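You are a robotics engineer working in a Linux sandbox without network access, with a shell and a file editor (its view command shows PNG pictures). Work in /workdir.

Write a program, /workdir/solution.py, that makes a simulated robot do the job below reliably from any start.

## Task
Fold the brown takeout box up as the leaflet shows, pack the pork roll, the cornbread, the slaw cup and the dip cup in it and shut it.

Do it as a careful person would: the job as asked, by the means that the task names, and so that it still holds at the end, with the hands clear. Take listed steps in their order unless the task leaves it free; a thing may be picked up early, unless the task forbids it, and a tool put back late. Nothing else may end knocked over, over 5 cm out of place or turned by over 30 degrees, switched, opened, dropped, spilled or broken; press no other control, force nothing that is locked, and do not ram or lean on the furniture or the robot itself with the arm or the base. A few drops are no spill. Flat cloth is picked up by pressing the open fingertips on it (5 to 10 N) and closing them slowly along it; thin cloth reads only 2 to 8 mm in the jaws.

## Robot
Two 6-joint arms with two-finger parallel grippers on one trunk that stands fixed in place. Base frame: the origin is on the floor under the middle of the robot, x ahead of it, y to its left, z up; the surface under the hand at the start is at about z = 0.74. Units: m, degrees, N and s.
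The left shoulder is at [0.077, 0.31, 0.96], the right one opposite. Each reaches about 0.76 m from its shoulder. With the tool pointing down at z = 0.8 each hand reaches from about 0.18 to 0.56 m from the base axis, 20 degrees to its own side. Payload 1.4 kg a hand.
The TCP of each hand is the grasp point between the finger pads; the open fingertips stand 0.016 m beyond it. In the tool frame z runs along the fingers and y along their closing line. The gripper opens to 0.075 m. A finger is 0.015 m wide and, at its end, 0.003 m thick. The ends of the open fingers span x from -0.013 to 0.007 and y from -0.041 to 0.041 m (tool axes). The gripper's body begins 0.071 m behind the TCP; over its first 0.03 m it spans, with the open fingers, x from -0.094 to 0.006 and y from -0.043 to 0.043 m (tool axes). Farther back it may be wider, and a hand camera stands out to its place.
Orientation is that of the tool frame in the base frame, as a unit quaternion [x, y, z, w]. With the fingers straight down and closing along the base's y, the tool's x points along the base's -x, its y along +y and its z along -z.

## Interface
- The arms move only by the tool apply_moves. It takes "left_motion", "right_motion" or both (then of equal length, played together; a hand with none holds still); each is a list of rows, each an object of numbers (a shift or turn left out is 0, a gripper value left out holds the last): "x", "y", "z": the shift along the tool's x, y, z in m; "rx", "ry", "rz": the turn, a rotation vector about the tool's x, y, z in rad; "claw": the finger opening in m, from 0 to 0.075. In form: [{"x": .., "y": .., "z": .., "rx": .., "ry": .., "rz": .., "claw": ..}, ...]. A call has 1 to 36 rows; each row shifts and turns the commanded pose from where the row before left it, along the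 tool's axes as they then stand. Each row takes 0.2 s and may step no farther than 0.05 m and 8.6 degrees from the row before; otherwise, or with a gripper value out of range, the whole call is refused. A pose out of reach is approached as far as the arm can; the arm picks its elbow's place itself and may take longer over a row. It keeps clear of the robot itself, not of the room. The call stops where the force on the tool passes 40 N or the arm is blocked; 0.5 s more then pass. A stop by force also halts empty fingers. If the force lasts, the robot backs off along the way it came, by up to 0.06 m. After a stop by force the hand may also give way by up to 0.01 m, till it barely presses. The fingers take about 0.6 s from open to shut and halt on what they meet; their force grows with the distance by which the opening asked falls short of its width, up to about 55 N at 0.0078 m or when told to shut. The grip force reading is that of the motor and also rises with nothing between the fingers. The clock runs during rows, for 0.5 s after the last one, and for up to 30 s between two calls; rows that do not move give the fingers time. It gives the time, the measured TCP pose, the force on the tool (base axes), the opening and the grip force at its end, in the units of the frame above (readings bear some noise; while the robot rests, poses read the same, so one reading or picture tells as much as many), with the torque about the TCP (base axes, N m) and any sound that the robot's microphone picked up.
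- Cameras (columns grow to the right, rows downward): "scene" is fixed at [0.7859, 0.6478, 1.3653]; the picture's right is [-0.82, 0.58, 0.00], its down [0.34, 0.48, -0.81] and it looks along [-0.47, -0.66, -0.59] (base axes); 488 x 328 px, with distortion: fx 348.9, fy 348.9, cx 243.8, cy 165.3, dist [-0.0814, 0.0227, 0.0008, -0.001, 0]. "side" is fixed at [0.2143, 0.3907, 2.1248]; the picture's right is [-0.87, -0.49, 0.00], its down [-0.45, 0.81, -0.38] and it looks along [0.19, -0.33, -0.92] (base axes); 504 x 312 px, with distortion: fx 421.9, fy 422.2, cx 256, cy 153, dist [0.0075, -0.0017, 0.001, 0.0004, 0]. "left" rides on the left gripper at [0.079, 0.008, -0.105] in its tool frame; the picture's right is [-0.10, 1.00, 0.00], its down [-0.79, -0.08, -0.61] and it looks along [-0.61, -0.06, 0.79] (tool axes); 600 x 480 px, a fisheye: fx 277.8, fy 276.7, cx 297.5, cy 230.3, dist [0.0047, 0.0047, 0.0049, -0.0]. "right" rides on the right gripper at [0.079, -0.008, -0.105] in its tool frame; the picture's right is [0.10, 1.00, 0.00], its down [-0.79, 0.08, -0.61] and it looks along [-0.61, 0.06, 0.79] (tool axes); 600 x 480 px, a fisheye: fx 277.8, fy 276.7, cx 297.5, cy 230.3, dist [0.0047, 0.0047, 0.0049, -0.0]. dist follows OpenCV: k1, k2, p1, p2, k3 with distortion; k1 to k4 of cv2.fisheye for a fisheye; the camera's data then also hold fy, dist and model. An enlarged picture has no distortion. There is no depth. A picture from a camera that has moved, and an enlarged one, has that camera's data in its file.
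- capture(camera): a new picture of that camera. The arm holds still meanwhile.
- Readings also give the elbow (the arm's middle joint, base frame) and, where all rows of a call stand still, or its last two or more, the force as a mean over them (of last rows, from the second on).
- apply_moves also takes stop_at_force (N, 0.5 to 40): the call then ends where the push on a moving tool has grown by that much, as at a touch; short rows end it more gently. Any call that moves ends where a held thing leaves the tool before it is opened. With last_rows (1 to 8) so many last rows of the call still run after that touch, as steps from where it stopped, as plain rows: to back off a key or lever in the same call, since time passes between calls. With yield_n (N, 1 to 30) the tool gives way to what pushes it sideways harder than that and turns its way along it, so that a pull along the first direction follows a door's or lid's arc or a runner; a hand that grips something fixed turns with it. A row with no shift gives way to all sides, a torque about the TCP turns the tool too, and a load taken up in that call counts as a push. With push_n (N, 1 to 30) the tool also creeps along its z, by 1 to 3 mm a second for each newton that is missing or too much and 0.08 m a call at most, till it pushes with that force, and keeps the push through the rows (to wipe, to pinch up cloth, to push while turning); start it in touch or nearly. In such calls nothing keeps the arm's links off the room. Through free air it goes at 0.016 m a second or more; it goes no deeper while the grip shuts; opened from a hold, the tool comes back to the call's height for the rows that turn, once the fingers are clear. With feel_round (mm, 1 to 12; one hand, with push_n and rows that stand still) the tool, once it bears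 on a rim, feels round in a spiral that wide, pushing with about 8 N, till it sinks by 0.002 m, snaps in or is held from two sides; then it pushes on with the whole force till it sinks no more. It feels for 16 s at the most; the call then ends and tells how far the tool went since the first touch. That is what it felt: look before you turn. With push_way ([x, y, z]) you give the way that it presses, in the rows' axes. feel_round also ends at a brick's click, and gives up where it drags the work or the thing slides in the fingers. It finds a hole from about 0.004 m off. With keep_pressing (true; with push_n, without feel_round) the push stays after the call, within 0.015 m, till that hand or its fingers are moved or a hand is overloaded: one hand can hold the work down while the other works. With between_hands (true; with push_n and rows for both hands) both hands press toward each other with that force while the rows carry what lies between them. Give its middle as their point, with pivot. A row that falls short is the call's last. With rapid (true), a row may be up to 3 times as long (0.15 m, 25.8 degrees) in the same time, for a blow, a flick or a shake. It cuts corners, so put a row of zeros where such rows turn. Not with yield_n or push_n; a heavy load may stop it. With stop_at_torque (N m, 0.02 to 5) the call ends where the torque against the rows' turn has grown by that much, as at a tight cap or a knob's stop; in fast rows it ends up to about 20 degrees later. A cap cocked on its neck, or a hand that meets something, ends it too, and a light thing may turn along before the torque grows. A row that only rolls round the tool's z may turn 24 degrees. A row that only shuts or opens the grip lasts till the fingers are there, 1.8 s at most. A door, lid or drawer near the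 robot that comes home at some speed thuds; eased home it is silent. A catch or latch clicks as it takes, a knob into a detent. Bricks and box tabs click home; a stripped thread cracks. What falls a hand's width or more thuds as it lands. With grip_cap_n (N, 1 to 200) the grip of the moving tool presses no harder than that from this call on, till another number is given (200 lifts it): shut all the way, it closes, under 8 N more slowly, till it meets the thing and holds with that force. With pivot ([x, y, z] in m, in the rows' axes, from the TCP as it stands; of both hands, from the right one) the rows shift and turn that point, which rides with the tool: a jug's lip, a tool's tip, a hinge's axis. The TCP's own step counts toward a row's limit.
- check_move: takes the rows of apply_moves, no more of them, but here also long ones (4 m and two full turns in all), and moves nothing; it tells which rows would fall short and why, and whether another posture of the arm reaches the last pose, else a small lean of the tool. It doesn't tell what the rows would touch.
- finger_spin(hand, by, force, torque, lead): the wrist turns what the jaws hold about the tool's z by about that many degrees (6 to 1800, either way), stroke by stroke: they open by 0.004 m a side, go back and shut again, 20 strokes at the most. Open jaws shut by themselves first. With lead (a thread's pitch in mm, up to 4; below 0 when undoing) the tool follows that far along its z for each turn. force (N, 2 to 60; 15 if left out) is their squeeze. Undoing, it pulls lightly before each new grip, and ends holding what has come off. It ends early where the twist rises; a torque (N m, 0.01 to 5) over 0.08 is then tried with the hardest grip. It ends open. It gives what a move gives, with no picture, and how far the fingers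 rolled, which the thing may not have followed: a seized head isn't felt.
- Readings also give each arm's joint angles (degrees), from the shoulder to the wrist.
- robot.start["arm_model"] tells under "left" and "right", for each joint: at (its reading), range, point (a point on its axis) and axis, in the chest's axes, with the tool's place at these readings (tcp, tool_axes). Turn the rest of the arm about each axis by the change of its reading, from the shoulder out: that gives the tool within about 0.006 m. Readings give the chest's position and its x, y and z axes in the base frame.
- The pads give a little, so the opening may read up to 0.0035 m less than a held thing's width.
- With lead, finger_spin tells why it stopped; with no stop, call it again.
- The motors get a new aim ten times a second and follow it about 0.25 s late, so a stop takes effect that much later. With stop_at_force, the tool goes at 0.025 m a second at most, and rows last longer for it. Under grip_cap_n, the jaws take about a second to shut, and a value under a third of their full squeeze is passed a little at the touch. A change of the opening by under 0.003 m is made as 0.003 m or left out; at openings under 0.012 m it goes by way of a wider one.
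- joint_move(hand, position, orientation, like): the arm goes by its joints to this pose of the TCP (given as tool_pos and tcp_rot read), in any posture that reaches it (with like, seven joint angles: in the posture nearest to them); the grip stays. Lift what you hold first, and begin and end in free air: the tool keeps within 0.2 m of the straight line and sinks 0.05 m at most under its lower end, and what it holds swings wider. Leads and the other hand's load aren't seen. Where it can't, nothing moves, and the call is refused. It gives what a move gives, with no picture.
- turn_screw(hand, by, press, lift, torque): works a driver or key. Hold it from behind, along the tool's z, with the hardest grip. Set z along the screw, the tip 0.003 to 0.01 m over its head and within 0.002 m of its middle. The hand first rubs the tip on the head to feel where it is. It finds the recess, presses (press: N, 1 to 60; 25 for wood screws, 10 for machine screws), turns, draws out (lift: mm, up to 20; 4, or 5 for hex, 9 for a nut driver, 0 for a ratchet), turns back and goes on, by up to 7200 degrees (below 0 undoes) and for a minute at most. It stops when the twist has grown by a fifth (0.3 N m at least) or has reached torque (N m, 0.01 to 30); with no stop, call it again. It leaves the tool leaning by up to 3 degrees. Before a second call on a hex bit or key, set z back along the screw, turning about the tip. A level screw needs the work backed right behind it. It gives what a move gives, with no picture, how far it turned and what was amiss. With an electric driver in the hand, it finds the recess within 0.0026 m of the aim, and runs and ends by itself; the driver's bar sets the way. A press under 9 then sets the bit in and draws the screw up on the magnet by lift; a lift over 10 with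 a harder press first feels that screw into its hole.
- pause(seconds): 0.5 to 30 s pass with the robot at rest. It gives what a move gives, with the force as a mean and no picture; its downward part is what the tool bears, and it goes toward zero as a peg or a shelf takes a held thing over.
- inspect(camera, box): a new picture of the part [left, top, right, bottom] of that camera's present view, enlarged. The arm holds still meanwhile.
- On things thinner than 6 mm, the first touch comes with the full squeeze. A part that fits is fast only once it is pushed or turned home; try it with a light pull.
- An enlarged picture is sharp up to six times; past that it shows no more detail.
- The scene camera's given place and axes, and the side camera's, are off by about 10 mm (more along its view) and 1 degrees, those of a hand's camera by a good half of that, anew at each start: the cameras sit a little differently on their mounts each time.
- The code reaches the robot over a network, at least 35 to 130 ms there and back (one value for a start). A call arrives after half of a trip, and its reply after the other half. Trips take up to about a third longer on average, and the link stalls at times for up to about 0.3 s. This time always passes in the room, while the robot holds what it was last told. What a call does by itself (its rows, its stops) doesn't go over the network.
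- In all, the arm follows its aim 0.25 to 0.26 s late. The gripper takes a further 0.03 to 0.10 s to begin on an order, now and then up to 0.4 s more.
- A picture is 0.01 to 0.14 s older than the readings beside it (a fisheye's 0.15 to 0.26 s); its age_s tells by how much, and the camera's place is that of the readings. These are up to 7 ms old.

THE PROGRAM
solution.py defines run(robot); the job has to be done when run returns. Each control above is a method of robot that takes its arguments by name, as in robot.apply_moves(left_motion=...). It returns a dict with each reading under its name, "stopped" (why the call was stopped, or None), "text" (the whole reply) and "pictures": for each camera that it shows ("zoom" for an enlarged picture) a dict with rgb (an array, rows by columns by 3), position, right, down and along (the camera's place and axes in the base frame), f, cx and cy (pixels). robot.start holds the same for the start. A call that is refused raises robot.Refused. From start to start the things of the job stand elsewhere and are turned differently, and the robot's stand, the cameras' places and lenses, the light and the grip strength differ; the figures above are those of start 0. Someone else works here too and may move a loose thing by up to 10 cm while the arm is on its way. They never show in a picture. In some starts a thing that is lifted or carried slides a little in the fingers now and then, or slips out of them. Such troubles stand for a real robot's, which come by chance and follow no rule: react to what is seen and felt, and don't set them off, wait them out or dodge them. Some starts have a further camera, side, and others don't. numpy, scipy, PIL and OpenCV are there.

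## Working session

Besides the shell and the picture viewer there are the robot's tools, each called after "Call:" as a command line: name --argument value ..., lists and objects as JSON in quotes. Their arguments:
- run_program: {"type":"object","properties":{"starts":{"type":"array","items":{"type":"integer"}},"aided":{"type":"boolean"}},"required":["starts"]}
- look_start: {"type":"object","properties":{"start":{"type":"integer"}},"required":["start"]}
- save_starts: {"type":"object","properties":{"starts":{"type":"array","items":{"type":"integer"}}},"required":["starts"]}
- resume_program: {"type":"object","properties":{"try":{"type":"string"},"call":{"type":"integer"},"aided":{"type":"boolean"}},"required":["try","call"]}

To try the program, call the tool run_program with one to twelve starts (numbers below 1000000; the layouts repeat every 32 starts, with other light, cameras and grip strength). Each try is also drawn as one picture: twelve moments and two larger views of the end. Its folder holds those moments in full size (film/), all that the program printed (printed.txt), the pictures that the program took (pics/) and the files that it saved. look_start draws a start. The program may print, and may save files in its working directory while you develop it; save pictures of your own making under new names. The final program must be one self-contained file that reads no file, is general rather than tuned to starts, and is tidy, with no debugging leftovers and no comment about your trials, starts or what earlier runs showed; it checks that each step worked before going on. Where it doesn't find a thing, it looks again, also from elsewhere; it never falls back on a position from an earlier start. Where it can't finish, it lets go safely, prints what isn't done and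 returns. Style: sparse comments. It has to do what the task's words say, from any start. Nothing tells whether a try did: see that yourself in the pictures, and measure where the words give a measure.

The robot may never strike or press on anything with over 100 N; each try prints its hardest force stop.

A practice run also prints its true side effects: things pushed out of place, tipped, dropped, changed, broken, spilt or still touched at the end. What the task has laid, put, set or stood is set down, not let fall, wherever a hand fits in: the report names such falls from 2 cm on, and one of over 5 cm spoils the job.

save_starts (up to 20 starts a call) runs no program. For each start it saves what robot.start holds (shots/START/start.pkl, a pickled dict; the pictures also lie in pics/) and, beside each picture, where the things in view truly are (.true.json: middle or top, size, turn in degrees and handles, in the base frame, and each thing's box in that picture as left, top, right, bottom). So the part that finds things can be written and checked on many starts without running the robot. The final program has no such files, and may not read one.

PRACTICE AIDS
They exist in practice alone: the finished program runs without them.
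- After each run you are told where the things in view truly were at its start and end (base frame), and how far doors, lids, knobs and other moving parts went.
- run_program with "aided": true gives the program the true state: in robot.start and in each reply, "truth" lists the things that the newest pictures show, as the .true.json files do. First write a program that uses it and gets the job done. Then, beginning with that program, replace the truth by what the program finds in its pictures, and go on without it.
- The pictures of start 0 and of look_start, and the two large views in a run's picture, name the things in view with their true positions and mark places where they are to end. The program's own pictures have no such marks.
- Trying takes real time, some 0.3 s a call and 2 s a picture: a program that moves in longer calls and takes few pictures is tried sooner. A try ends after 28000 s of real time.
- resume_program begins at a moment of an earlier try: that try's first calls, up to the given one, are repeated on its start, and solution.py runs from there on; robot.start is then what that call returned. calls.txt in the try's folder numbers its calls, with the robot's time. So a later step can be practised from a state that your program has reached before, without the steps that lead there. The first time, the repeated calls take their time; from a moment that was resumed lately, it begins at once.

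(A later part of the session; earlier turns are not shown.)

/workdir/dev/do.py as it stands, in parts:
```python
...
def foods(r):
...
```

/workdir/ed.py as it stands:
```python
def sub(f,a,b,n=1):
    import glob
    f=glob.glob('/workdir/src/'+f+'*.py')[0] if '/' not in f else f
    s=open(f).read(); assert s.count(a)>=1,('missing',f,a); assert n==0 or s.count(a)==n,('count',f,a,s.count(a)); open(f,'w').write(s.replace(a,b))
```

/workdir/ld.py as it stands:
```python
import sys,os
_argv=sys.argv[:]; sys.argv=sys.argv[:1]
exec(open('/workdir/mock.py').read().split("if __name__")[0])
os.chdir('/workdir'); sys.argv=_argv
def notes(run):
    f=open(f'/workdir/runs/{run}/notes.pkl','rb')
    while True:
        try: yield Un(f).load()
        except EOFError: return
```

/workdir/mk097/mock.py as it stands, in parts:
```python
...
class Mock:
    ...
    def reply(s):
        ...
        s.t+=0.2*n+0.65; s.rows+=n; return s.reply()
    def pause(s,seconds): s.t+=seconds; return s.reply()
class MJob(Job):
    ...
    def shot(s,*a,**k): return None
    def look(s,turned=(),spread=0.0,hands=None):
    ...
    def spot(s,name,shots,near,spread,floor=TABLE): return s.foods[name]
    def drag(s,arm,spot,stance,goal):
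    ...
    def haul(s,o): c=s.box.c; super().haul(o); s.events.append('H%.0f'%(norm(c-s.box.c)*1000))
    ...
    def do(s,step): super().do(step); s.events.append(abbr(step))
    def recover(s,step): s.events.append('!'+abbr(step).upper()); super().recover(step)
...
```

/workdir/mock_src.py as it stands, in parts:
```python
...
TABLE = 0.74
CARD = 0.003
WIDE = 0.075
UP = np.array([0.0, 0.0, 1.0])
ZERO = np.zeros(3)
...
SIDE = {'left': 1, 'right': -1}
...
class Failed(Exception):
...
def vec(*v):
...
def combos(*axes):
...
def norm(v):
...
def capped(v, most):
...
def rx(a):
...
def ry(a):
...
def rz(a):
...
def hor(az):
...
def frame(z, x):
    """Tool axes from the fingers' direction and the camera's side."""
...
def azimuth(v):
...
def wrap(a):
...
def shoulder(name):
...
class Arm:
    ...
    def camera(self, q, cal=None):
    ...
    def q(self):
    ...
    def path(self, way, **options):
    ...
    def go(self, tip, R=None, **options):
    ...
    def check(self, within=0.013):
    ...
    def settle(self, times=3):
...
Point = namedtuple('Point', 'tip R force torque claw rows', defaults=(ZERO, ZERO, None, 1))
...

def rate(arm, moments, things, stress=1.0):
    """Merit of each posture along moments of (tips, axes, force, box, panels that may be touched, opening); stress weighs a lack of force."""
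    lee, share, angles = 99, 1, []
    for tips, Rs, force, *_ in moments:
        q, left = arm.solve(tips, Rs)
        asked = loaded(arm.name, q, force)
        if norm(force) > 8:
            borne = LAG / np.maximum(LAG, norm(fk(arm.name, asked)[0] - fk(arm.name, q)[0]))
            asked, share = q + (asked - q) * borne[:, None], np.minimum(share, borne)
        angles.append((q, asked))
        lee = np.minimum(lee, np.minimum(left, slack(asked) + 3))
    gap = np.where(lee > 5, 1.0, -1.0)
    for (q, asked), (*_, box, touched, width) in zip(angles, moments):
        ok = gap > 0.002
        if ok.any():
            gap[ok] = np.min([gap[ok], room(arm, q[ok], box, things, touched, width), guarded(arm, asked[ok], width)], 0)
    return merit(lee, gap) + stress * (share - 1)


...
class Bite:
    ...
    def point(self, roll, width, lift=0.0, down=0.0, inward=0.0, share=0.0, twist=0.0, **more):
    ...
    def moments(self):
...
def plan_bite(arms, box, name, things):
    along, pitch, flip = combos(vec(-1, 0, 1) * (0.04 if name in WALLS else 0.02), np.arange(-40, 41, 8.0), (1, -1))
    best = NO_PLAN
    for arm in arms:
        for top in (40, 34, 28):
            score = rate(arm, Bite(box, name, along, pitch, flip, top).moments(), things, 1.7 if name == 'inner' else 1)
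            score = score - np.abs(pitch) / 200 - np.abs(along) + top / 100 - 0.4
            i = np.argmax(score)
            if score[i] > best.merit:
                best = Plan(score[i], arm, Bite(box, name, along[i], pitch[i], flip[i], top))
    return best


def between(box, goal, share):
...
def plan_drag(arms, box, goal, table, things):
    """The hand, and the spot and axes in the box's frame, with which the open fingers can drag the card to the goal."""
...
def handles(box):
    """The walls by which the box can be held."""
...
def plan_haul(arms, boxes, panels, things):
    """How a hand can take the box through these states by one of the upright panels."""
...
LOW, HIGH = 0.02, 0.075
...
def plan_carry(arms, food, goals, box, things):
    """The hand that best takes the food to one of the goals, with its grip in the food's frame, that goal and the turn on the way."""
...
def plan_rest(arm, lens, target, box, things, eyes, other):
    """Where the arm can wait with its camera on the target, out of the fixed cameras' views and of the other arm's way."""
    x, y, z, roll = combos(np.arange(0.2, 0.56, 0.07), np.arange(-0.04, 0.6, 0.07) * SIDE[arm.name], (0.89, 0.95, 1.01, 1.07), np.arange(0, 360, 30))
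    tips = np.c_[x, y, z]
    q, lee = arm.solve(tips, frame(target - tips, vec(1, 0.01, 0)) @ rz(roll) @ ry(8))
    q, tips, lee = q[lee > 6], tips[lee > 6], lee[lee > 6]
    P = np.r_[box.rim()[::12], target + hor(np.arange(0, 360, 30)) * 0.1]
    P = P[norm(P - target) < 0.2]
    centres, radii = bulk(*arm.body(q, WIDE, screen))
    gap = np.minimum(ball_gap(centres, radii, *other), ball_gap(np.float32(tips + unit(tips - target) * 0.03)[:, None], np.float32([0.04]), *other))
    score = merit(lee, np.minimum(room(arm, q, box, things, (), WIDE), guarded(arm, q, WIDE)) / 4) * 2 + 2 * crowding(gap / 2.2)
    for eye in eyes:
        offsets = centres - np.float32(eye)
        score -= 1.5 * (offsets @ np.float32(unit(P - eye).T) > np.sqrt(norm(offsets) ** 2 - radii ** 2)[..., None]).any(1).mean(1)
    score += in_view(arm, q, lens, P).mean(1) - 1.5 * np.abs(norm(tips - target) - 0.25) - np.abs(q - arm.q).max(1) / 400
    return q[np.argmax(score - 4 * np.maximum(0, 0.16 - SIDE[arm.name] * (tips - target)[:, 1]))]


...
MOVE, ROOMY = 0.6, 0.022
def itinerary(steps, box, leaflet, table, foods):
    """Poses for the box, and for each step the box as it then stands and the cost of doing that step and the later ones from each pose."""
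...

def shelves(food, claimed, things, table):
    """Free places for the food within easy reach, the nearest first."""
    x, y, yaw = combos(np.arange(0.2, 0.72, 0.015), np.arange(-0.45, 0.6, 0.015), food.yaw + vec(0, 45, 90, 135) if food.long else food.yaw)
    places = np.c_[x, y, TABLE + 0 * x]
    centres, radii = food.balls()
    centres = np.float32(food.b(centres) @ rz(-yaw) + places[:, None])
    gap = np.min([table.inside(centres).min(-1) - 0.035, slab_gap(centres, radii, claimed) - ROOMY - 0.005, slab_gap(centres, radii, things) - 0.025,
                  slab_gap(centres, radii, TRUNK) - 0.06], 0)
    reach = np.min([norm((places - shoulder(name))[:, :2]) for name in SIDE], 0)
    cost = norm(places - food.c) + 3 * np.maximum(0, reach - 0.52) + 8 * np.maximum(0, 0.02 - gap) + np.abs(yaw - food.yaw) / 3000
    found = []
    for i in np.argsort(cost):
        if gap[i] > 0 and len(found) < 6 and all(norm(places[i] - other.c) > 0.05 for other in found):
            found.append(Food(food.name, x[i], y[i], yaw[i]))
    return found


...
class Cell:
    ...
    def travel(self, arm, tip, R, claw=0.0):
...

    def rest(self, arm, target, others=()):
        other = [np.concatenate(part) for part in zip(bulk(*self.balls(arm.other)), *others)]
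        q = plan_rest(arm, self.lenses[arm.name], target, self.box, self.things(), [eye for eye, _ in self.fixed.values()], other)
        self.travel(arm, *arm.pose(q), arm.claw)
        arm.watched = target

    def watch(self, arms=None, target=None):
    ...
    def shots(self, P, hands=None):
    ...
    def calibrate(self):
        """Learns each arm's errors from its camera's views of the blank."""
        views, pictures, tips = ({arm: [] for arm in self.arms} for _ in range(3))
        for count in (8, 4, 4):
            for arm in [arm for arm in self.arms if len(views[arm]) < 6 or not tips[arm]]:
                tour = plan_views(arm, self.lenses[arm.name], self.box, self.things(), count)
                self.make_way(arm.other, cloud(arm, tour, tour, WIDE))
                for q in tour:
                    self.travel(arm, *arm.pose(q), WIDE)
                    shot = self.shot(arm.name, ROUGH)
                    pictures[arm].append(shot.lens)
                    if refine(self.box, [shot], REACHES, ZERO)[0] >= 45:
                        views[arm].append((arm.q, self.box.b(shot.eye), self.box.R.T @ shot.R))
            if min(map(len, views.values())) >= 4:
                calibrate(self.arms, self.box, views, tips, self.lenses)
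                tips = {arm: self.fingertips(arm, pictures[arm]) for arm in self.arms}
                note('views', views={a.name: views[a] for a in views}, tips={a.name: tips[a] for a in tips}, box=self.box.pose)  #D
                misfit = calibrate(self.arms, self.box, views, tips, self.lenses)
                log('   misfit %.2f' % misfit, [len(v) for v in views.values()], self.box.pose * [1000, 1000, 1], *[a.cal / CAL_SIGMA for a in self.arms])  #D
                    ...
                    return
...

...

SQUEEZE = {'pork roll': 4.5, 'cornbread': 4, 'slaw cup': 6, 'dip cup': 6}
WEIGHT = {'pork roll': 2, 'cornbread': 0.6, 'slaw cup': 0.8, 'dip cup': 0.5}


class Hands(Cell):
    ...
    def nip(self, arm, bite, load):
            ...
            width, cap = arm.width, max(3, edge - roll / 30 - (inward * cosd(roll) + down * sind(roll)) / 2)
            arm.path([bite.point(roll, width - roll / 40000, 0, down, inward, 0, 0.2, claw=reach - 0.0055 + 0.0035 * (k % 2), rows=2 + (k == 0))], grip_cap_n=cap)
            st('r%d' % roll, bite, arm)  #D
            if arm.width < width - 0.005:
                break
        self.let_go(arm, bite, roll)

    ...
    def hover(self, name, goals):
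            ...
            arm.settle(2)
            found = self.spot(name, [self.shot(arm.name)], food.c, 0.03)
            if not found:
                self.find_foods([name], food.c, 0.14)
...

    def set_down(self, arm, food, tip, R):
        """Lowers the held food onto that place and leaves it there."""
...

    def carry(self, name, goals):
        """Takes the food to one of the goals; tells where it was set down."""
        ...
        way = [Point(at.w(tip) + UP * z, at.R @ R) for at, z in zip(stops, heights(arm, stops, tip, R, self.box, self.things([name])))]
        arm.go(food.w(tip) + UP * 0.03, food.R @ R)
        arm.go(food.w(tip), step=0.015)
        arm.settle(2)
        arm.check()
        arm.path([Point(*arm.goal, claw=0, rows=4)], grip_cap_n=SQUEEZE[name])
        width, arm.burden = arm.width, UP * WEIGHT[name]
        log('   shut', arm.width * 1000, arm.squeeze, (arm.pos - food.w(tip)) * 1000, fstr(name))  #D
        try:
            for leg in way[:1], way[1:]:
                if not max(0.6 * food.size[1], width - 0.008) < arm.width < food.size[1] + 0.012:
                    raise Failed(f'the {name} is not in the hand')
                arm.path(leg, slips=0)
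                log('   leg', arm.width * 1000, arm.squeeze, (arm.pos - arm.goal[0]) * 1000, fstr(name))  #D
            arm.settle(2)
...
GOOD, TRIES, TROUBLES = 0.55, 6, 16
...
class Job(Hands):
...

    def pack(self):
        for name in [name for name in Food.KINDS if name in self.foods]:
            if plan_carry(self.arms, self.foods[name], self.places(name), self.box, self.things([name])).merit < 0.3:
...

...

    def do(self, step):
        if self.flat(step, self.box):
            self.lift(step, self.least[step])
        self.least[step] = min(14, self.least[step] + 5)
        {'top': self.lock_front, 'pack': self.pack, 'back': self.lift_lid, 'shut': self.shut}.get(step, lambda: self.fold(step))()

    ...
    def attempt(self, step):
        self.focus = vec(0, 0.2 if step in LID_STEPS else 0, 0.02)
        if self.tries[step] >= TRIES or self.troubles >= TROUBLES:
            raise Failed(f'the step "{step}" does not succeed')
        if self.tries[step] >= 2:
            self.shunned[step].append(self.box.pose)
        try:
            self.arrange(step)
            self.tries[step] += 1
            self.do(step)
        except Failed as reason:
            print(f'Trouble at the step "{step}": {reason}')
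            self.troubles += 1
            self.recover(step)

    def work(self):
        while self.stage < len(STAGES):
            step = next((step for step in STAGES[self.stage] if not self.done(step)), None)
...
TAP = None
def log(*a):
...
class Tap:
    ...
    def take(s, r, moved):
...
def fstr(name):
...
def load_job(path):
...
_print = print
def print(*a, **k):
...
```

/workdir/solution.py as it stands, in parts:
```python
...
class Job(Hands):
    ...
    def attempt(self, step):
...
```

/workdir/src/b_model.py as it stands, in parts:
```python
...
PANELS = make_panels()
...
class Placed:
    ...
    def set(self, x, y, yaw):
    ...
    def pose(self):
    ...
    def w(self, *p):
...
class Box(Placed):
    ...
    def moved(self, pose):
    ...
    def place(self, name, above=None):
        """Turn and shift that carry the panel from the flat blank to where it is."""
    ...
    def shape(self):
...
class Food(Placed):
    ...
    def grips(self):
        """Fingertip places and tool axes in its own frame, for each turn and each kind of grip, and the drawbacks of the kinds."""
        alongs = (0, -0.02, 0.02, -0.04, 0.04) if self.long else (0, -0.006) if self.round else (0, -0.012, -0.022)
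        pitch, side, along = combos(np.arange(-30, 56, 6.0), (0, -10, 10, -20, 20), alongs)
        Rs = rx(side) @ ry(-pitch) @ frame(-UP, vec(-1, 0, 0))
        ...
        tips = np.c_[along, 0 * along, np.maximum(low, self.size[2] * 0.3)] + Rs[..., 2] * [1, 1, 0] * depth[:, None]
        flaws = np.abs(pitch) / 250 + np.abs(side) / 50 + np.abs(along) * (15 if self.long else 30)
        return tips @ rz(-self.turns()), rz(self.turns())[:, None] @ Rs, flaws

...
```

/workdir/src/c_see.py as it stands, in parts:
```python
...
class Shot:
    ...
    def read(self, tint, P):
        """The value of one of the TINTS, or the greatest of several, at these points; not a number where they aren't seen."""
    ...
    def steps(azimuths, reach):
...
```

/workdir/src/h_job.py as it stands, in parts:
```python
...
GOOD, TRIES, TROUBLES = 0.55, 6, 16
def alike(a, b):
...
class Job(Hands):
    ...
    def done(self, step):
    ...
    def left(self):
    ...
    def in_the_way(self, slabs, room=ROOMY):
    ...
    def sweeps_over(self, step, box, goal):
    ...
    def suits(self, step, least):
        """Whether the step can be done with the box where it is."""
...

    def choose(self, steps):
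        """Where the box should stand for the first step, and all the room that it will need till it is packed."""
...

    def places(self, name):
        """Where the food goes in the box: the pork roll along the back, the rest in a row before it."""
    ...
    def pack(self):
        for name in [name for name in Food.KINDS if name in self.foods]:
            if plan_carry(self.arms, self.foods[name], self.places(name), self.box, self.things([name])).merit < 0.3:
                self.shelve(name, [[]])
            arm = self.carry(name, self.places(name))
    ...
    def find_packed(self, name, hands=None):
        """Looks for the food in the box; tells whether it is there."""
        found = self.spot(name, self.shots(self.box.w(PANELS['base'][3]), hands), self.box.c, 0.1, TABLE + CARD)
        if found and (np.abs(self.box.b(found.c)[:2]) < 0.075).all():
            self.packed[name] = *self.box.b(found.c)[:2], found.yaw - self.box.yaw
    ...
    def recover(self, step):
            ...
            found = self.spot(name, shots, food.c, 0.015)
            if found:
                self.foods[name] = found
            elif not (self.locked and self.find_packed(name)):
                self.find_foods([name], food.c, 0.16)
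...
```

```bash
cd /workdir && cat > t_nips.py <<'EOF'
import glob,re,collections
rows=[]
for f in sorted(glob.glob('runs/09[567]_start*/log.txt')):
    L=open(f).read().split('\n')
    for i,l in enumerate(L):
        m=re.match(r' nip ([\d.]+) (.*?) (left|right) top (\d+) \[(.*?)\]',l)
        if not m: continue
        nm=m[2]; F=None; ang=None; a0=None
        for l2 in L[i+1:i+40]:
            if l2.startswith((' nip',' pair','==')): break
            k=re.search(r'\d+ (press|load|r\d+) .* F (\d+)',l2)
            if k and k[1]=='load': F=int(k[2])
        nxt=next((l2 for l2 in L[i+1:] if l2.startswith((' nip',' pair','==','PRINT'))),'')
        pitch=abs(float(m[5].split()[2]))
        import math
        pit=math.degrees(math.acos(min(1,pitch)))
        share=float(m[1])+pit/200-int(m[4])/100+0.4
        if nm=='inner': share=1+(share-1)/1.7
        rows.append((nm,round(share,2),nxt.startswith(' pair'),F))
d=collections.defaultdict(list)
for nm,s,ok,F in rows: d[('inner' if nm=='inner' else 'wall' if nm in('near','far') else 'tuck',min(10,int(s*10+0.5)))].append(ok)
for k in sorted(d): print(k,sum(d[k]),len(d[k]))
EOF
python3 t_nips.py
```

```text
('inner', 7) 2 6
('inner', 8) 6 24
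('inner', 9) 5 13
('inner', 10) 3 5
('tuck', 6) 1 2
('tuck', 7) 1 3
('tuck', 8) 3 4
('tuck', 9) 6 9
('tuck', 10) 9 14
('wall', 5) 1 8
('wall', 6) 5 17
('wall', 7) 1 10
('wall', 8) 3 14
('wall', 9) 8 13
('wall', 10) 23 47
```

```bash
cd /workdir && grep -n -B14 -A3 "PRINT" runs/097_start4/log.txt | cut -c1-200 | head -70
```

```text
35- 96 r22 A (-14.4 -2.2) B (40.0 18.4) phi 20.7 w 56.2 sq 6.9 F 23 <404 -61 134> near=26
36- 97 r28 A (-14.3 -1.9) B (29.0 19.8) phi 26.6 w 46.4 sq 0.0 F 21 <406 -64 134> near=10
37- fit 0.94 295
38- LOOK 102 True err [0.5 0. -0.6] near=9/10 
39- pair 0.81 near left z [-0.3 0. -0.9] x [-0.1 1. 0.1] pin [-40. -0.] [0.2 0. -1. ]
40- glance right 79 1.00 75 [1.4 0.5 0.3]
41- pin right [2.1 -0.5 -2.9]
42- glance left 67 0.98 58 [0.6 1. 1.3]
43- 113 near 9 err [-4 -3 2] pin [3 0] <407 -65 134> near=9 nfe=-0
44- 114 near 22 err [2 -2 -4] pin [3 0] <407 -65 134> near=14 nfe=-0
45- 115 near 35 err [5 -2 -4] pin [3 0] <407 -65 134> near=25 nfe=-0
46- 116 near 35 err [3 -3 -3] pin [3 0] <407 -65 134> near=26 nfe=-0
47- 117 near 35 err [3 -3 -2] pin [3 0] <407 -65 134> near=28 nfe=-0
48- !! 118 apply_moves stopped in row 2 (left hand): the arm was blocked (hand on something outside); the commanded pose is now the measured one
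49:PRINT Trouble at the step "near": the left arm was held up (stopped in row 2 (left hand): the arm was blocked (hand on something outside); the commanded pose is now the measured one)
50- !! 121 joint_move 
51- !! 123 joint_move 
52- fit 0.95 473
--
173- try far front ear [370. -110. 134.7] cost 10.62 merit 0.28
174- try far front ear [370. 10. 142.7] cost 10.65 merit 0.28
175- try far front ear [370. -30. 126.7] cost 10.89 merit 0.28
176- pair 0.26 far front ear right z [-0.2 -0.5 -0.9] x [0.6 0.6 -0.5] pin [50. -120.] [-0.4 0.7 -0.6]
177- glance left 164 0.86 177 [0.9 3.7 0.6]
178- pin left [4.2 0.5 -2.7]
179- glance right 54 0.96 57 [0.8 0.4 0.8]
180- 320 ffe -7 err [0 -2 1] pin [0 0] <380 -29 127> far=85 ffe=-9
181- 321 ffe 14 err [2 2 -2] pin [0 0] <380 -29 127> far=92 ffe=13
182- 322 ffe 35 err [-4 1 -1] pin [-1 0] <380 -29 127> far=95 ffe=24
183- 323 ffe 56 err [-15 -1 0] pin [0 0] <378 -29 126 t1> far=101 ffe=24
184- 324 ffe 77 err [-21 0 -1] pin [3 -1] <371 -25 124 t2> far=113 ffe=25
185- 325 ffe 98 err [-25 -11 9] pin [5 -1] <370 -24 124 t3> far=118 ffe=26
186- 326 ffe 119 err [-23 -34 17] pin [7 -1] <370 -22 124 t3> far=117 ffe=29
187:PRINT Trouble at the step "far front ear": the far front ear panel is stuck
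188- fit 0.91 670
189- LOOK 335 True err [-0.1 -0.7 -0.5] near=87/87 nbe=-34/-34 nfe=-34/-34 far=84/85 fbe=-21/-23 ffe=4/? 
190- FOOD 339 cornbread err [-0.1 -1.3 2.4] 0.85 215 
--
397- 744 inner 74 4 26 err [4 4 -4] pin [0 -1] <420 51 143> front=78 top=15 inner=7 near=88 nfe=90 far=85 ffe=88
398- 745 inner 90 6 27 err [3 1 -4] pin [1 -1] <420 51 143> front=90 top=18 inner=8 near=88 nfe=90 far=85 ffe=91
399- 746 inner 90 53 0 err [5 -6 -2] pin [0 -1] <420 51 143> front=90 top=30 inner=13 near=88 nfe=91 far=85 ffe=91
400- 747 inner 90 71 0 err [5 -11 2] pin [0 0] <420 51 143> front=90 top=29 inner=12 near=88 nfe=91 far=85 ffe=91
401- 748 inner 90 90 0 err [5 -11 6] pin [1 -1] <420 51 143> front=91 top=38 inner=14 near=88 nfe=94 far=85 ffe=93
402- 749 inner 90 90 0 err [5 -7 -3] pin [0 0] <420 51 143> front=91 top=78 inner=14 near=88 nfe=96 far=87 ffe=98
403- 750 inner 90 90 17 err [5 -11 5] pin [0 -1] <420 51 143> front=91 top=80 inner=14 near=88 nfe=96 far=88 ffe=98
404- 751 inner 90 90 17 err [5 -11 4] pin [0 -1] <420 51 143> front=91 top=81 inner=14 near=88 nfe=96 far=88 ffe=98
405- 752 inner 90 90 17 err [5 -10 3] pin [0 0] <420 51 143> front=91 top=82 inner=14 near=88 nfe=96 far=88 ffe=98
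406- 753 inner 90 90 17 err [5 -10 3] pin [0 0] <420 51 143> front=91 top=83 inner=14 near=88 nfe=96 far=89 ffe=98
407- 754 inner 90 90 35 err [5 -14 15] pin [0 0] <420 51 143> front=91 top=84 inner=14 near=89 nfe=96 far=89 ffe=98
408- 755 inner 90 90 35 err [6 -13 12] pin [0 -1] <420 51 143> front=91 top=86 inner=14 near=89 nfe=96 far=90 ffe=98
409- 756 inner 90 90 35 err [5 -14 8] pin [0 -1] <420 51 143> front=91 top=98 inner=18 near=91 nfe=94 far=92 ffe=94
410- !! 757 apply_moves stopped in row 2 (left hand): the force on the tool passed its limit at 40 N (the readings are from after the stop); the commanded pose is now the measured one
411:PRINT Trouble at the step "top": the left arm was held up (stopped in row 2 (left hand): the force on the tool passed its limit at 40 N (the readings are from after the stop); the commanded pose i
412- !! 760 joint_move 
413- !! 762 joint_move 
414- fit 0.91 620
--
437- 808 inner 90 90 0 err [3 -16 1] pin [0 0] <398 39 144> front=90 top=59 inner=22 near=90 nfe=91 far=86 ffe=94
438- 809 inner 90 90 17 err [3 -19 8] pin [0 0] <398 39 144> front=91 top=66 inner=22 near=90 nfe=94 far=86 ffe=95
439- 810 inner 90 90 17 err [3 -19 7] pin [0 0] <398 39 144> front=91 top=66 inner=22 near=90 nfe=94 far=86 ffe=95
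440- 811 inner 90 90 17 err [3 -18 6] pin [0 -1] <398 39 144> front=91 top=67 inner=22 near=90 nfe=94 far=86 ffe=95
441- 812 inner 90 90 17 err [3 -18 5] pin [0 -1] <398 39 144> front=91 top=68 inner=22 near=90 nfe=94 far=86 ffe=96
442- 813 inner 90 90 35 err [3 -19 16] pin [0 -1] <398 39 144> front=91 top=74 inner=22 near=90 nfe=94 far=87 ffe=96
443- 814 inner 90 90 35 err [5 -19 14] pin [0 -1] <398 39 144> front=91 top=76 inner=22 near=90 nfe=94 far=87 ffe=96
444- 815 inner 90 90 35 err [5 -19 11] pin [0 0] <398 39 144> front=91 top=77 inner=22 near=90 nfe=94 far=88 ffe=96
445- 816 inner 90 90 35 err [5 -19 13] pin [0 0] <398 39 144> front=91 top=79 inner=22 near=90 nfe=95 far=88 ffe=96
446- 817 inner 90 90 47 err [4 -20 23] pin [0 0] <398 39 144> front=91 top=81 inner=22 near=90 nfe=95 far=88 ffe=96
447- 818 inner 90 90 47 err [5 -20 22] pin [0 0] <398 39 144> front=91 top=82 inner=22 near=90 nfe=95 far=88 ffe=95
448- 819 inner 90 90 47 err [4 -20 23] pin [0 0] <398 39 144> front=91 top=83 inner=22 near=90 nfe=95 far=89 ffe=95
449- 820 inner 90 90 47 err [4 -20 23] pin [0 0] <398 39 144> front=91 top=86 inner=22 near=90 nfe=95 far=89 ffe=94
```

```bash
cd /workdir && cat > /tmp/e3.py <<'EOF'
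from ed import sub
# nips
sub('e',"""def rate(arm, moments, things, stress=1.0):""","""def rate(arm, moments, things, stress=1.0):""")
sub('e',".moments(), things, 1.7 if name == 'inner' else 1)",".moments(), things, 1.7)")
sub('g',"""            arm.path([bite.point(roll, width - roll / 40000, 0, down, inward, 0, 0.2, claw=reach - 0.0055 + 0.0035 * (k % 2), rows=2 + (k == 0))], grip_cap_n=cap)
""","""            try:
                arm.path([bite.point(roll, width - roll / 40000, 0, down, inward, 0, 0.2, claw=reach - 0.0055 + 0.0035 * (k % 2), rows=2 + (k == 0))], grip_cap_n=cap)
            except Failed:
                break
""")
# grips
sub('b',"""        pitch, side, along = combos(np.arange(-30, 56, 6.0), (0, -10, 10, -20, 20), alongs)""",
"""        pitch, side, along = combos(np.arange(-30, 56, 6.0), (0,) if self.round else (0, -10, 10), alongs)""")
sub('b',"np.abs(side) / 50","np.abs(side) / 22")
sub('g',"""SQUEEZE = {'pork roll': 4.5, 'cornbread': 4, 'slaw cup': 6, 'dip cup': 6}
WEIGHT = {'pork roll': 2, 'cornbread': 0.6, 'slaw cup': 0.8, 'dip cup': 0.5}
""","""# For each food: the squeeze, the opening under which the fingers sit snugly, and its weight.
HOLDS = {'pork roll': (4.5, 0.046, 2), 'cornbread': (4, 0.046, 0.6), 'slaw cup': (6, 0.055, 0.8), 'dip cup': (6, 0.05, 0.5)}
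""")
sub('g',"""            found = self.spot(name, [self.shot(arm.name)], food.c, 0.03)
""","""            low = arm.camera(arm.q)[0][2] < TABLE + food.size[2] + 0.08
            found = self.spot(name, self.shots(food.c + hor(vec(0, 90, 180, 270)) * 0.1, [arm]) if low else [self.shot(arm.name)], food.c, 0.03)
""")
sub('g',"""    def set_down(self""","""    def take(self, arm, food, tip, R):
        \"\"\"Lowers the open fingers round the food and shuts them till they sit snugly.\"\"\"
        squeeze, snug, weight = HOLDS[food.name]
        arm.go(food.w(tip) + UP * 0.03, food.R @ R)
        arm.go(food.w(tip), step=0.015)
        arm.settle(2)
        arm.check()
        for k in range(3):
            arm.path([Point(food.w(tip) + UP * 0.002 * k, food.R @ R, claw=0, rows=4)], grip_cap_n=squeeze + 0.6 * k)
            log('   shut', arm.width * 1000, arm.squeeze, (arm.pos - food.w(tip)) * 1000, fstr(food.name))  #D
            if arm.width < snug:
                break
        arm.burden = UP * weight

    def set_down(self""")
sub('g',"""        arm.go(food.w(tip) + UP * 0.03, food.R @ R)
        arm.go(food.w(tip), step=0.015)
        arm.settle(2)
        arm.check()
        arm.path([Point(*arm.goal, claw=0, rows=4)], grip_cap_n=SQUEEZE[name])
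        width, arm.burden = arm.width, UP * WEIGHT[name]
        log('   shut', arm.width * 1000, arm.squeeze, (arm.pos - food.w(tip)) * 1000, fstr(name))  #D
        try:
            for leg in way[:1], way[1:]:
                if not max(0.6 * food.size[1], width - 0.008) < arm.width < food.size[1] + 0.012:
                    raise Failed(f'the {name} is not in the hand')
                arm.path(leg, slips=0)
""","""        self.take(arm, food, tip, R)
        width = arm.width
        try:
            for leg, step in ([Point(food.w(tip) + UP * LOW, food.R @ R)], 0.006), (way, 0.03):
                if not max(0.6 * food.size[1], width - 0.005) < arm.width < food.size[1] + 0.012:
                    raise Failed(f'the {name} is not firmly in the hand')
                arm.path(leg, slips=0, step=step)
""")
a=open('src/h_job.py').read()
i=a.index('    def choose(self'); j=a.index('    def places(self')
a=a[:i]+'''    def choose(self, steps, barred):
        """Where the box should stand for the first step, and all the room that it will need till it is packed."""
        step, best = steps[0], (-np.inf, 0)
        poses, boxes, costs = itinerary(steps, self.box, self.leaflet, self.table, list(self.foods.values()))
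        cost = costs[0] + 3 * np.sum([alike(poses, pose) for pose in barred], 0)
        for count in range(14):
            k = np.argmin(cost)
            goal = self.box.moved(poses[k])
            best = max(best, (self.merit(step, goal, self.in_the_way(self.sweeps_over(step, self.box, goal))), k))
            log('  try', step, poses[k] * [1000, 1000, 1], 'cost %.2f merit %.2f' % (cost[k], best[0]))  #D
            if best[0] > (GOOD + 0.05 if count < 7 else 0.35):
                break
            cost[alike(poses, poses[k])] += 2
        chosen = k = best[1] * (best[0] > 0.2)
        last, claimed = self.box, []
        for step, box, cost in list(zip(steps, boxes, costs))[:steps.index('pack') + 1 if 'pack' in steps else 1]:
            k = np.argmin(cost) if claimed and cost[k] > cost.min() + MOVE else k
            claimed.append(self.sweeps_over(step, box.moved(last.pose), box.moved(poses[k])))
            last = box.moved(poses[k])
        return self.box.moved(poses[chosen]), claimed

    def shelf(self, name, claimed, but=()):
        """The merit of moving a food to free places within easy reach, and these: if possible, ones that the box won't need later either."""
        best, food = (-np.inf, []), self.foods[name]
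        for count in sorted({len(claimed), len(claimed) // 2 + 1, 1}, reverse=True):
            goals = shelves(food, self.box.shape() + sum(claimed[:count], []), self.things([name]), self.table)
            merit = plan_carry(self.arms, food, goals, self.box, self.things([name, *but])).merit
            log('  shelf', name, but, count, len(goals), '%.2f' % merit)  #D
            if merit > best[0] + 0.1:
                best = merit, goals
            if merit > GOOD:
                break
        return best

    def shelve(self, name, claimed):
        """Moves a food out of the way, and first a neighbour that keeps the hand from it; tells whether that could be done."""
        (merit, goals), food = self.shelf(name, claimed), self.foods[name]
        for other in [other for other, near in self.foods.items() if other != name and norm(near.c - food.c) < 0.2]:
            if merit < GOOD and self.shelf(name, claimed, [other])[0] > max(0.2, merit + 0.15):
                ease, places = self.shelf(other, [claimed[0] + [(food.c, food.R, food.size / 2 + 0.06)]] + claimed[1:])
                if ease > max(0.2, merit):
                    self.carry(other, places)
                    merit, goals = self.shelf(name, claimed)
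        if merit > 0.1:
            self.carry(name, goals)
        return merit > 0.1

    def move_box(self, goal):
        """Takes the box to the goal, or as far toward it as one hand can; tells whether a hand could."""
        things, turning = self.things(self.packed), abs(wrap(goal.yaw - self.box.yaw)) > 3
        for least, share in ((0.45, 1), (0.45, 0.6), (0.3, 1), (0.3, 0.6), (0.2, 0.35)):
            stop = between(self.box, goal, share)
            merit, arm, how = plan_haul(self.arms, [between(self.box, stop, k / 4) for k in range(5)], handles(self.box), things)
            log(' haul %.2f' % merit, arm and arm.name, share, self.box.pose * [1000, 1000, 1], goal.pose * [1000, 1000, 1])  #D
            if merit > least:
                self.haul(how)
                self.look(spread=0.03)
                return True
            if not self.locked and norm(stop.c - self.box.c) > 0.01 and not (turning and share == 1):
                stop.set(*(stop.c + capped((stop.c - self.box.c) * 0.35, 0.045))[:2], self.box.yaw)
                merit, arm, how = plan_drag(self.arms, self.box, stop, self.table, things)
                log(' drag %.2f' % merit, arm and arm.name)  #D
                if merit > least:
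                    self.drag(arm, *how, stop)
                    self.look(spread=0.04)
                    return True
        return False

    def arrange(self, step):
        """Clears foods away and moves the box till the step can be done."""
        barred = list(self.shunned[step])
        for least in (GOOD, GOOD, GOOD, 0.45, 0.45, 0.35, 0.35, 0.3, 0.25):
            if self.suits(step, least):
                return
            goal, claimed = self.choose(self.left(), barred)
            there = norm(goal.c - self.box.c) < 0.012 and abs(wrap(goal.yaw - self.box.yaw)) < 3
            cleared = all(self.shelve(name, claimed) for name in list(self.foods) if name in self.in_the_way(claimed[0]))
            if cleared and there:
                return
            if not (cleared and self.move_box(goal)):
                barred.append(goal.pose)

'''+a[j:]
open('src/h_job.py','w').write(a)
sub('h',".merit < 0.3:\n                self.shelve",".merit < GOOD:\n                self.shelve")
sub('h',"""        found = self.spot(name, self.shots(self.box.w(PANELS['base'][3]), hands), self.box.c, 0.1, TABLE + CARD)
""","""        near = self.foods[name].c if hands else self.box.c
        found = self.spot(name, self.shots(self.box.w(PANELS['base'][3]), hands), near, 0.1, TABLE + CARD)
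""")
sub('h',"""            if found:
                self.foods[name] = found
            elif not (self.locked""","""            if found:
                self.foods[name] = found if norm(found.c - food.c) > 0.008 else food
            elif not (self.locked""")
EOF
PYTHONPATH=. python3 /tmp/e3.py; grep -n "def shelve" mock.py
```

```text
48:    def shelve(s,name,claimed): s.events.append('S:'+name[:4]); super().shelve(name,claimed)
```

```bash
cd /workdir && cat > /tmp/e4.py <<'EOF'
from ed import sub
sub('f',"""        q = plan_rest(arm, self.lenses[arm.name], target, self.box, self.things(), [eye for eye, _ in self.fixed.values()], other)
        self.travel(arm, *arm.pose(q), arm.claw)
        arm.watched = target
""","""        postures = plan_rest(arm, self.lenses[arm.name], target, self.box, self.things(), [eye for eye, _ in self.fixed.values()], other)
        if not any(self.reaches(arm, q, arm.claw) for q in postures):
            raise Failed(f'the {arm.name} arm can\\'t get out of the way')
        arm.watched = target
""")
sub('f',"""    def rest(self""","""    def reaches(self, arm, q, claw):
        \"\"\"Takes the arm to these joint angles; tells whether it got there.\"\"\"
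        try:
            self.travel(arm, *arm.pose(q), claw)
        except Failed as reason:
            log('   not reached', reason)  #D
            return False
        return True

    def rest(self""")
sub('f',"""                for q in tour:
                    self.travel(arm, *arm.pose(q), WIDE)
                    shot""","""                for q in tour:
                    if not self.reaches(arm, q, WIDE):
                        continue
                    shot""")
sub('e',"""    return q[np.argmax(score - 4 * np.maximum(0, 0.16 - SIDE[arm.name] * (tips - target)[:, 1]))]""",
"""    return q[np.argsort(4 * np.maximum(0, 0.16 - SIDE[arm.name] * (tips - target)[:, 1]) - score)[:40:12]]""")
sub('e','''"""Where the arm can wait with its camera on the target,''','''"""Some postures, the best first, in which the arm can wait with its camera on the target,''')
sub('h',"""        if self.tries[step] >= TRIES or self.troubles >= TROUBLES:
            raise Failed(f'the step "{step}" does not succeed')
        if self.tries[step] >= 2:
            self.shunned[step].append(self.box.pose)
        try:
            self.arrange(step)
            self.tries[step] += 1
            self.do(step)
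        except Failed as reason:
            print(f'Trouble at the step "{step}": {reason}')
            self.troubles += 1
            self.recover(step)
""","""        if self.tries[step] >= 2:
            self.shunned[step].append(self.box.pose)
        action = self.do
        while self.troubles < TROUBLES and (self.tries[step] < TRIES or action != self.do):
            try:
                return action(step)
            except (Failed, self.robot.Refused, ValueError) as reason:
                print(f'Trouble at the step "{step}": {reason}')
                isinstance(reason, Failed) or log(traceback.format_exc())  #D
                self.troubles += 1
                action = self.recover
        raise Failed(f'the step "{step}" does not succeed')
""")
sub('h',"""    def do(self, step):
""","""    def do(self, step):
        self.arrange(step)
        self.tries[step] += 1
""")
sub('h',"""            if plan_carry(self.arms, self.foods[name], self.places(name), self.box, self.things([name])).merit < GOOD:
                self.shelve(name, [[]])
            arm =""","""            self.bring_near(name)
            arm =""")
sub('h',"""    def pack(self):
""","""    def bring_near(self, name):
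        \"\"\"Moves a food that is hard to pack from where it lies to a better place.\"\"\"
        def ease(food):
            return plan_carry(self.arms, food, self.places(name), self.box, self.things([name])).merit

        now = ease(self.foods[name])
        log('  ease', name, '%.2f' % now)  #D
        if now < GOOD:
            self.shelve(name, [[]], lambda goal: ease(goal) > max(0.2, now + 0.15))

    def pack(self):
""")
sub('h',"def shelf(self, name, claimed, but=()):","def shelf(self, name, claimed, wanted=None, but=()):")
sub('h',"""            goals = shelves(food, self.box.shape() + sum(claimed[:count], []), self.things([name]), self.table)
""","""            goals = shelves(food, self.box.shape() + sum(claimed[:count], []), self.things([name]), self.table, self.box.c if wanted else food.c)
            goals = list(filter(wanted, goals))
""")
sub('h',"def shelve(self, name, claimed):","def shelve(self, name, claimed, wanted=None):")
sub('h',"self.shelf(name, claimed), self.foods[name]","self.shelf(name, claimed, wanted), self.foods[name]")
sub('h',"self.shelf(name, claimed, [other])","self.shelf(name, claimed, wanted, [other])")
sub('h',"merit, goals = self.shelf(name, claimed)\n","merit, goals = self.shelf(name, claimed, wanted)\n")
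sub('e',"def shelves(food, claimed, things, table):","def shelves(food, claimed, things, table, near):")
sub('e',"cost = norm(places - food.c) + 3","cost = norm(places - food.c) * 0.4 + norm(places - near) * 0.6 + 3")
sub('/workdir/mock.py',"def shelve(s,name,claimed): s.events.append('S:'+name[:4]); super().shelve(name,claimed)","def carry(s,name,goals): s.events.append(('P:' if goals[0].floor>TABLE else 'S:')+name[:4]); return super().carry(name,goals)")
sub('/workdir/mock.py',"w=0.048","w=0.044")
sub('/workdir/mock.py',"    def pause(s,","    def joint_move(s,**k): return s.reply()\n    def pause(s,")
EOF
PYTHONPATH=. python3 /tmp/e4.py; python3 lint.py; (timeout 560 python3 mock.py 2 20 > /tmp/m1.txt 2>&1 &  timeout 560 python3 mock.py 27 11 > /tmp/m2.txt 2>&1; wait); cat /tmp/m1.txt /tmp/m2.txt | cut -c1-420
```

```text
unused ['name', 'rim_of', 'sides_of']
unused methods []
unused attrs {'squeeze'}
2 ok t 788 calls 499 cpu 170 near S:corn H89 far ffe H161 nfe fbe H40 nbe H172 inner top H224 P:pork P:corn P:slaw P:dip  pack fw H146 nw flap H80 back shut
Trouble at the step "pack": the hands can't get at the cornbread
Trouble at the step "pack": the hands can't get at the cornbread
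Trouble at the step "pack": the hands can't get at the cornbread
Trouble at the step "pack": the hands can't get at the cornbread
Trouble at the step "pack": the hands can't get at the cornbread
Trouble at the step "pack": the hands can't get at the cornbread
20 FAILED the step "pack" does not succeed t 491 calls 321 cpu 130 D72 near far H40 ffe nfe H134 fbe nbe H189 inner top H206 P:pork P:corn !PACK P:corn !PACK H57 P:corn !PACK H28 P:corn !PACK H85 P:corn !PACK H57 P:corn !PACK
27 ok t 890 calls 560 cpu 145 S:pork S:dip  D44 near H44 far ffe nfe H89 fbe S:corn H100 nbe S:corn H190 inner top H144 P:pork S:corn P:corn P:slaw P:dip  pack fw H100 nw flap H57 back H45 shut
11 ok t 838 calls 530 cpu 227 S:pork S:dip  D87 near far H132 ffe nfe H134 fbe nbe H141 inner top P:pork S:corn P:corn S:slaw P:slaw P:dip  pack H233 fw nw flap H126 back H45 shut
```

```bash
cd /workdir && cat > /tmp/e5.py <<'EOF'
from ed import sub
sub('b',"""        pitch, side, along = combos(np.arange(-30, 56, 6.0), (0,) if self.round else (0, -10, 10), alongs)
        Rs = rx(side) @ ry(-pitch) @ frame(-UP, vec(-1, 0, 0))
""","""        askew = vec((0, 0), (-10, 0), (10, 0), (0, -18), (0, 18), (-10, 18), (10, -18))[:1 if self.round else 3 if self.long else 7]
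        pitch, kind, along = combos(np.arange(-30, 56, 6.0), range(len(askew)), alongs)
        side, skew = askew[kind].T
        Rs = rz(skew) @ rx(side) @ ry(-pitch) @ frame(-UP, vec(-1, 0, 0))
""")
sub('b',"tips = np.c_[along, 0 * along, np.maximum(low, self.size[2] * 0.3)] + Rs","tips = hor(skew) * along[:, None] + np.outer(np.maximum(low, self.size[2] * 0.3), UP) + Rs")
sub('b',"np.abs(side) / 22 +","np.hypot(side / 22, skew / 45) +")
EOF
PYTHONPATH=. python3 /tmp/e5.py; ls /tmp/mock/20 | tr '\n' ' '; grep -n "shelf\|ease" /tmp/mock/20/log.txt | head -8; cat > t20.py <<'EOF'
exec(open('ld.py').read())
m=Mock(20); TAP=Tap(m); os.chdir('/tmp/mock/20')
import glob
ck=[l for l in open('log.txt') if l.startswith('== pack')][1].split()[5]
LOG=open('/tmp/t20.log','w')
job=m.job=load_job('ck_%s.pkl'%ck)
f=job.foods['cornbread']; _print(f.pose, {k:v.pose for k,v in job.foods.items()})
c=time.process_time()
merit,goals=job.shelf('cornbread',[[]]); _print(merit,[g.pose for g in goals],time.process_time()-c)
p=plan_carry(job.arms,f,goals,job.box,job.things(['cornbread'])); _print(p.merit,p.arm and (p.arm.name,p.how[0],p.how[1][:,2],p.how[1][:,1]))
EOF
python3 t20.py
```

```text
ck_125.pkl ck_145.pkl ck_175.pkl ck_195.pkl ck_2.pkl ck_235.pkl ck_256.pkl ck_279.pkl ck_281.pkl ck_291.pkl ck_301.pkl ck_311.pkl ck_321.pkl ck_53.pkl ck_96.pkl log.txt 28: crease short 2.1 a 131.5 sunk 0.0 [0.6 0. 5.9] 
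29: crease short 2.1 a 131.5 sunk 0.0 [0.7 0. 11.8] 
30: crease short 2.1 a 131.5 sunk 0.0 [0.9 -0. 16.8] 
31: crease short 2.1 a 131.5 sunk 0.0 [1.1 -0. 16.8] 
32: crease short 2.1 a 131.5 sunk 0.0 [1.2 0. 16.8] 
33: crease short 2.1 a 131.5 sunk 0.0 [1.4 -0. 16.8] 
34: crease short 2.1 a 131.5 sunk 0.0 [1.6 -0. 16.8] 
35: crease short 2.1 a 131.5 sunk 0.0 [1.7 -0. 16.8] 
[   0.7    0.1 -115. ] {'cornbread': array([   0.7,    0.1, -115. ]), 'slaw cup': array([ 0.5,  0.2, 37. ]), 'dip cup': array([  0.6,   0.1, 118. ])}
-0.46935029942171164 [array([   0.6,    0.3, -115. ]), array([   0.5,    0.1, -115. ]), array([   0.5,   -0.1, -115. ]), array([   0.7,    0.2, -115. ]), array([   0.5,   -0.2, -115. ]), array([   0.7,    0.3, -115. ])] 0.21300615900000008Traceback (most recent call last):
  File "/workdir/t20.py", line 10, in <module>
    p=plan_carry(job.arms,f,goals,job.box,job.things(['cornbread'])); _print(p.merit,p.arm and (p.arm.name,p.how[0],p.how[1][:,2],p.how[1][:,1]))
  File "/workdir/mock_src.py", line 1696, in plan_carry
    take = merits(arm, food, slice(None), food.wide)
  File "/workdir/mock_src.py", line 1691, in merits
    score = rate(arm, [(P + UP * z, Q, ZERO, box, (), width) for z in (0, 0.025, 0.05)], things).reshape(len(tips), -1)
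            ~~~~^^^^^^^^^^^^^^^^^^^^^^^^^^^^^^^^^^^^^^^^^^^^^^^^^^^^^^^^^^^^^^^^^^^^^^^^^^^^^^^^
  File "/workdir/mock_src.py", line 1169, in rate
    return merit(lee, gap) + stress * (share - 1)
           ~~~~~^^^^^^^^^^
TypeError: 'numpy.float64' object is not callable
```

```bash
cd /workdir && sed -i 's/^merit,goals=/mm,goals=/; s/_print(merit,/_print(mm,/; s/_print(f.pose, {k:v.pose/_print(f.pose*1000, {k:v.pose*[1000,1000,1]/; s/\[g.pose for g/[g.pose*[1000,1000,1] for g/' t20.py && cat >> t20.py <<'EOF'
tips,Rs,flaws=f.grips()
for arm in job.arms:
    P,Q=f.w(tips).reshape(-1,3),(f.R@Rs).reshape(-1,3,3)
    for th in (job.things(['cornbread']),[]):
        sc=rate(arm,[(P+UP*z,Q,ZERO,job.box,(),f.wide) for z in (0,0.025,0.05)],th).reshape(len(tips),-1)
        tot=np.where(sc>0.3,sc-flaws,-9); i,k=np.unravel_index(np.argmax(tot),tot.shape)
        _print(arm.name,len(th),'%.2f %.2f'%(sc[i,k],flaws[k]),tips[i,k]*1000,(f.R@Rs[i,k])[:,2]*100,azimuth(f.c-shoulder(arm.name)),norm((f.c-shoulder(arm.name))[:2])*1000, (sc>0.3).sum())
EOF
python3 t20.py
```

```text
[    725.     134. -115000.] {'cornbread': array([ 725.,  134., -115.]), 'slaw cup': array([548., 189.,  37.]), 'dip cup': array([613., 135., 118.])}
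-0.46935029942171164 [array([ 620.,  270., -115.]), array([ 530.,   90., -115.]), array([ 545., -135., -115.]), array([ 650.,  225., -115.]), array([ 515., -180., -115.]), array([ 650.,  315., -115.])] 0.2216098929999999
-0.46935029942171164 ('left', array([0., 0., 0.]), array([ 0.2,  0.8, -0.6]), array([-0.9,  0.3,  0.2]))
right 9 -83.33 0.12 [-3.6  0.  11.5] [ 21.1  45.3 -86.6] 33.12973546841209 794.0913045739766 0
right 0 -83.33 0.12 [-3.6  0.  11.5] [ 21.1  45.3 -86.6] 33.12973546841209 794.0913045739766 0
left 9 0.36 0.82 [ 0.6  3.2 18.7] [ 66.1 -47.7 -57.9] -14.015968953729146 685.4057192641451 5
left 0 0.98 0.85 [ -0.  -17.4  12.5] [ 67.4 -31.4 -66.9] -14.015968953729146 685.4057192641451 25
```

```bash
cd /workdir && cat > /tmp/e6.py <<'EOF'
from ed import sub
sub('h',"[other])[0] > max(0.2, merit + 0.15):","[other])[0] > merit + 0.15:")
sub('h',"def shelve(self, name, claimed, wanted=None):","def shelve(self, name, claimed, least, wanted=None):")
sub('h',"""        if merit > 0.1:
            self.carry(name, goals)
        return merit > 0.1
""","""        if merit > least:
            self.carry(name, goals)
        return merit > least
""")
sub('h',"self.shelve(name, claimed) for name","self.shelve(name, claimed, least - 0.45) for name")
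sub('h',"self.shelve(name, [[]], lambda goal","self.shelve(name, [[]], now - 0.1, lambda goal")
EOF
PYTHONPATH=. python3 /tmp/e6.py; cat > t20.py <<'EOF'
exec(open('ld.py').read())
m=Mock(20); TAP=Tap(m); os.chdir('/tmp/mock/20')
ck=[l for l in open('log.txt') if l.startswith('== pack')][1].split()[5]
LOG=open('/tmp/t20.log','w')
job=m.job=load_job('ck_%s.pkl'%ck); job.events=[]
for a in job.arms: a.robot=TAP
checkpoint=lambda *a: None
job.attempt('pack'); _print(job.events)
EOF
python3 t20.py; grep "shelf\|ease\| carry" /tmp/t20.log | cut -c1-150; ./build.py dev "OVERRIDE = False
TRIES = 4
TROUBLES = 10
HALT = lambda job, step: TAP.t > 1750"; python3 -c "import ast;ast.parse(open('solution.py').read())"
```

```text
['S:slaw', 'S:corn', 'P:corn', 'P:slaw', 'S:dip ', 'P:dip ', 'pack']
 ease cornbread -0.74
 shelf cornbread () 1 6 -0.49
 shelf cornbread ['slaw cup'] 1 6 -0.12
 shelf slaw cup () 1 6 1.00
 carry 1.00 slaw cup left [0. 0. 12.] [0. 0. -1.] [530. 195. 37.] -0
 shelf cornbread () 1 6 -0.37
 shelf cornbread ['dip cup'] 1 6 -0.37
 carry -0.37 cornbread left [0.4 3.2 18.7] [0.1 0.8 -0.6] [530. 90. -115.] 0
 carry 0.42 cornbread left [0. 2. 10.2] [0. 0.2 -1. ] [393.7 54.3 135. ] -20
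 ease slaw cup 0.55
 shelf slaw cup () 1 0 -inf
 shelf slaw cup ['dip cup'] 1 0 -inf
 carry 0.55 slaw cup left [-0.1 0.1 12. ] [0.5 -0.3 -0.8] [474.3 -26.3 135. ] -22
 ease dip cup 0.36
 shelf dip cup () 1 6 0.87
 carry 0.87 dip cup left [-3.2 -0.9 11. ] [-0.5 -0.1 -0.9] [530. 105. 118.] -0
 carry 0.55 dip cup left [-2.1 -2.1 10.4] [-0.3 -0.3 -0.9] [434. 14. 135.] -13
2939 lines
```

```bash
cd /workdir && cat > /tmp/e7.py <<'EOF'
from ed import sub
sub('h',"food.size / 2 + 0.06)","food.size / 2 + 0.14)")
sub('h',"""        now = ease(self.foods[name])
""","""        def easiest(goals):
            eases = [ease(goal) for goal in goals]
            return [goal for goal, value in zip(goals, eases) if value > max(now + 0.15, max(eases) - 0.1)]

        now = ease(self.foods[name])
""")
sub('h',"now - 0.1, lambda goal: ease(goal) > max(0.2, now + 0.15))","now - 0.1, easiest)")
sub('h',"goals = list(filter(wanted, goals))","goals = sift(goals) if sift else goals")
sub('h',"wanted","sift",0)
EOF
PYTHONPATH=. python3 /tmp/e7.py; time python3 t20.py; grep "shelf\|ease\| carry" /tmp/t20.log | cut -c1-150; ./build.py dev "OVERRIDE = False
TRIES = 4
TROUBLES = 10
HALT = lambda job, step: TAP.t > 1750"; rm -rf src_098; cp -r src src_098
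```

```text
['S:slaw', 'S:corn', 'P:corn', 'P:slaw', 'S:dip ', 'P:dip ', 'pack']
 ease cornbread -0.74
 shelf cornbread () 1 6 -0.49
 shelf cornbread ['slaw cup'] 1 6 -0.12
 shelf slaw cup () 1 6 0.99
 carry 0.99 slaw cup left [0. 0. 12.] [0. 0. -1.] [485. 165. 37.] 0
 shelf cornbread () 1 6 0.09
 shelf cornbread ['dip cup'] 1 6 0.09
 carry 0.09 cornbread left [-0. -17.4 12.5] [0. 0.7 -0.7] [575. 240. -115.] 0
 carry 0.46 cornbread left [-0.7 0.8 15.1] [-0.2 0.2 -1. ] [393.7 54.3 135. ] -20
 ease slaw cup 0.55
 carry 0.55 slaw cup left [-0.1 0.1 12. ] [0.5 -0.3 -0.8] [474.3 -26.3 135. ] -22
 ease dip cup 0.36
 shelf dip cup () 1 6 0.87
 carry 0.87 dip cup left [-3.2 -0.9 11. ] [-0.5 -0.1 -0.9] [530. 105. 118.] -0
 carry 0.55 dip cup left [-2.1 -2.1 10.4] [-0.3 -0.3 -0.9] [434. 14. 135.] -13
2943 lines
real	0m17.310s
user	0m16.785s
sys	0m0.504s
```

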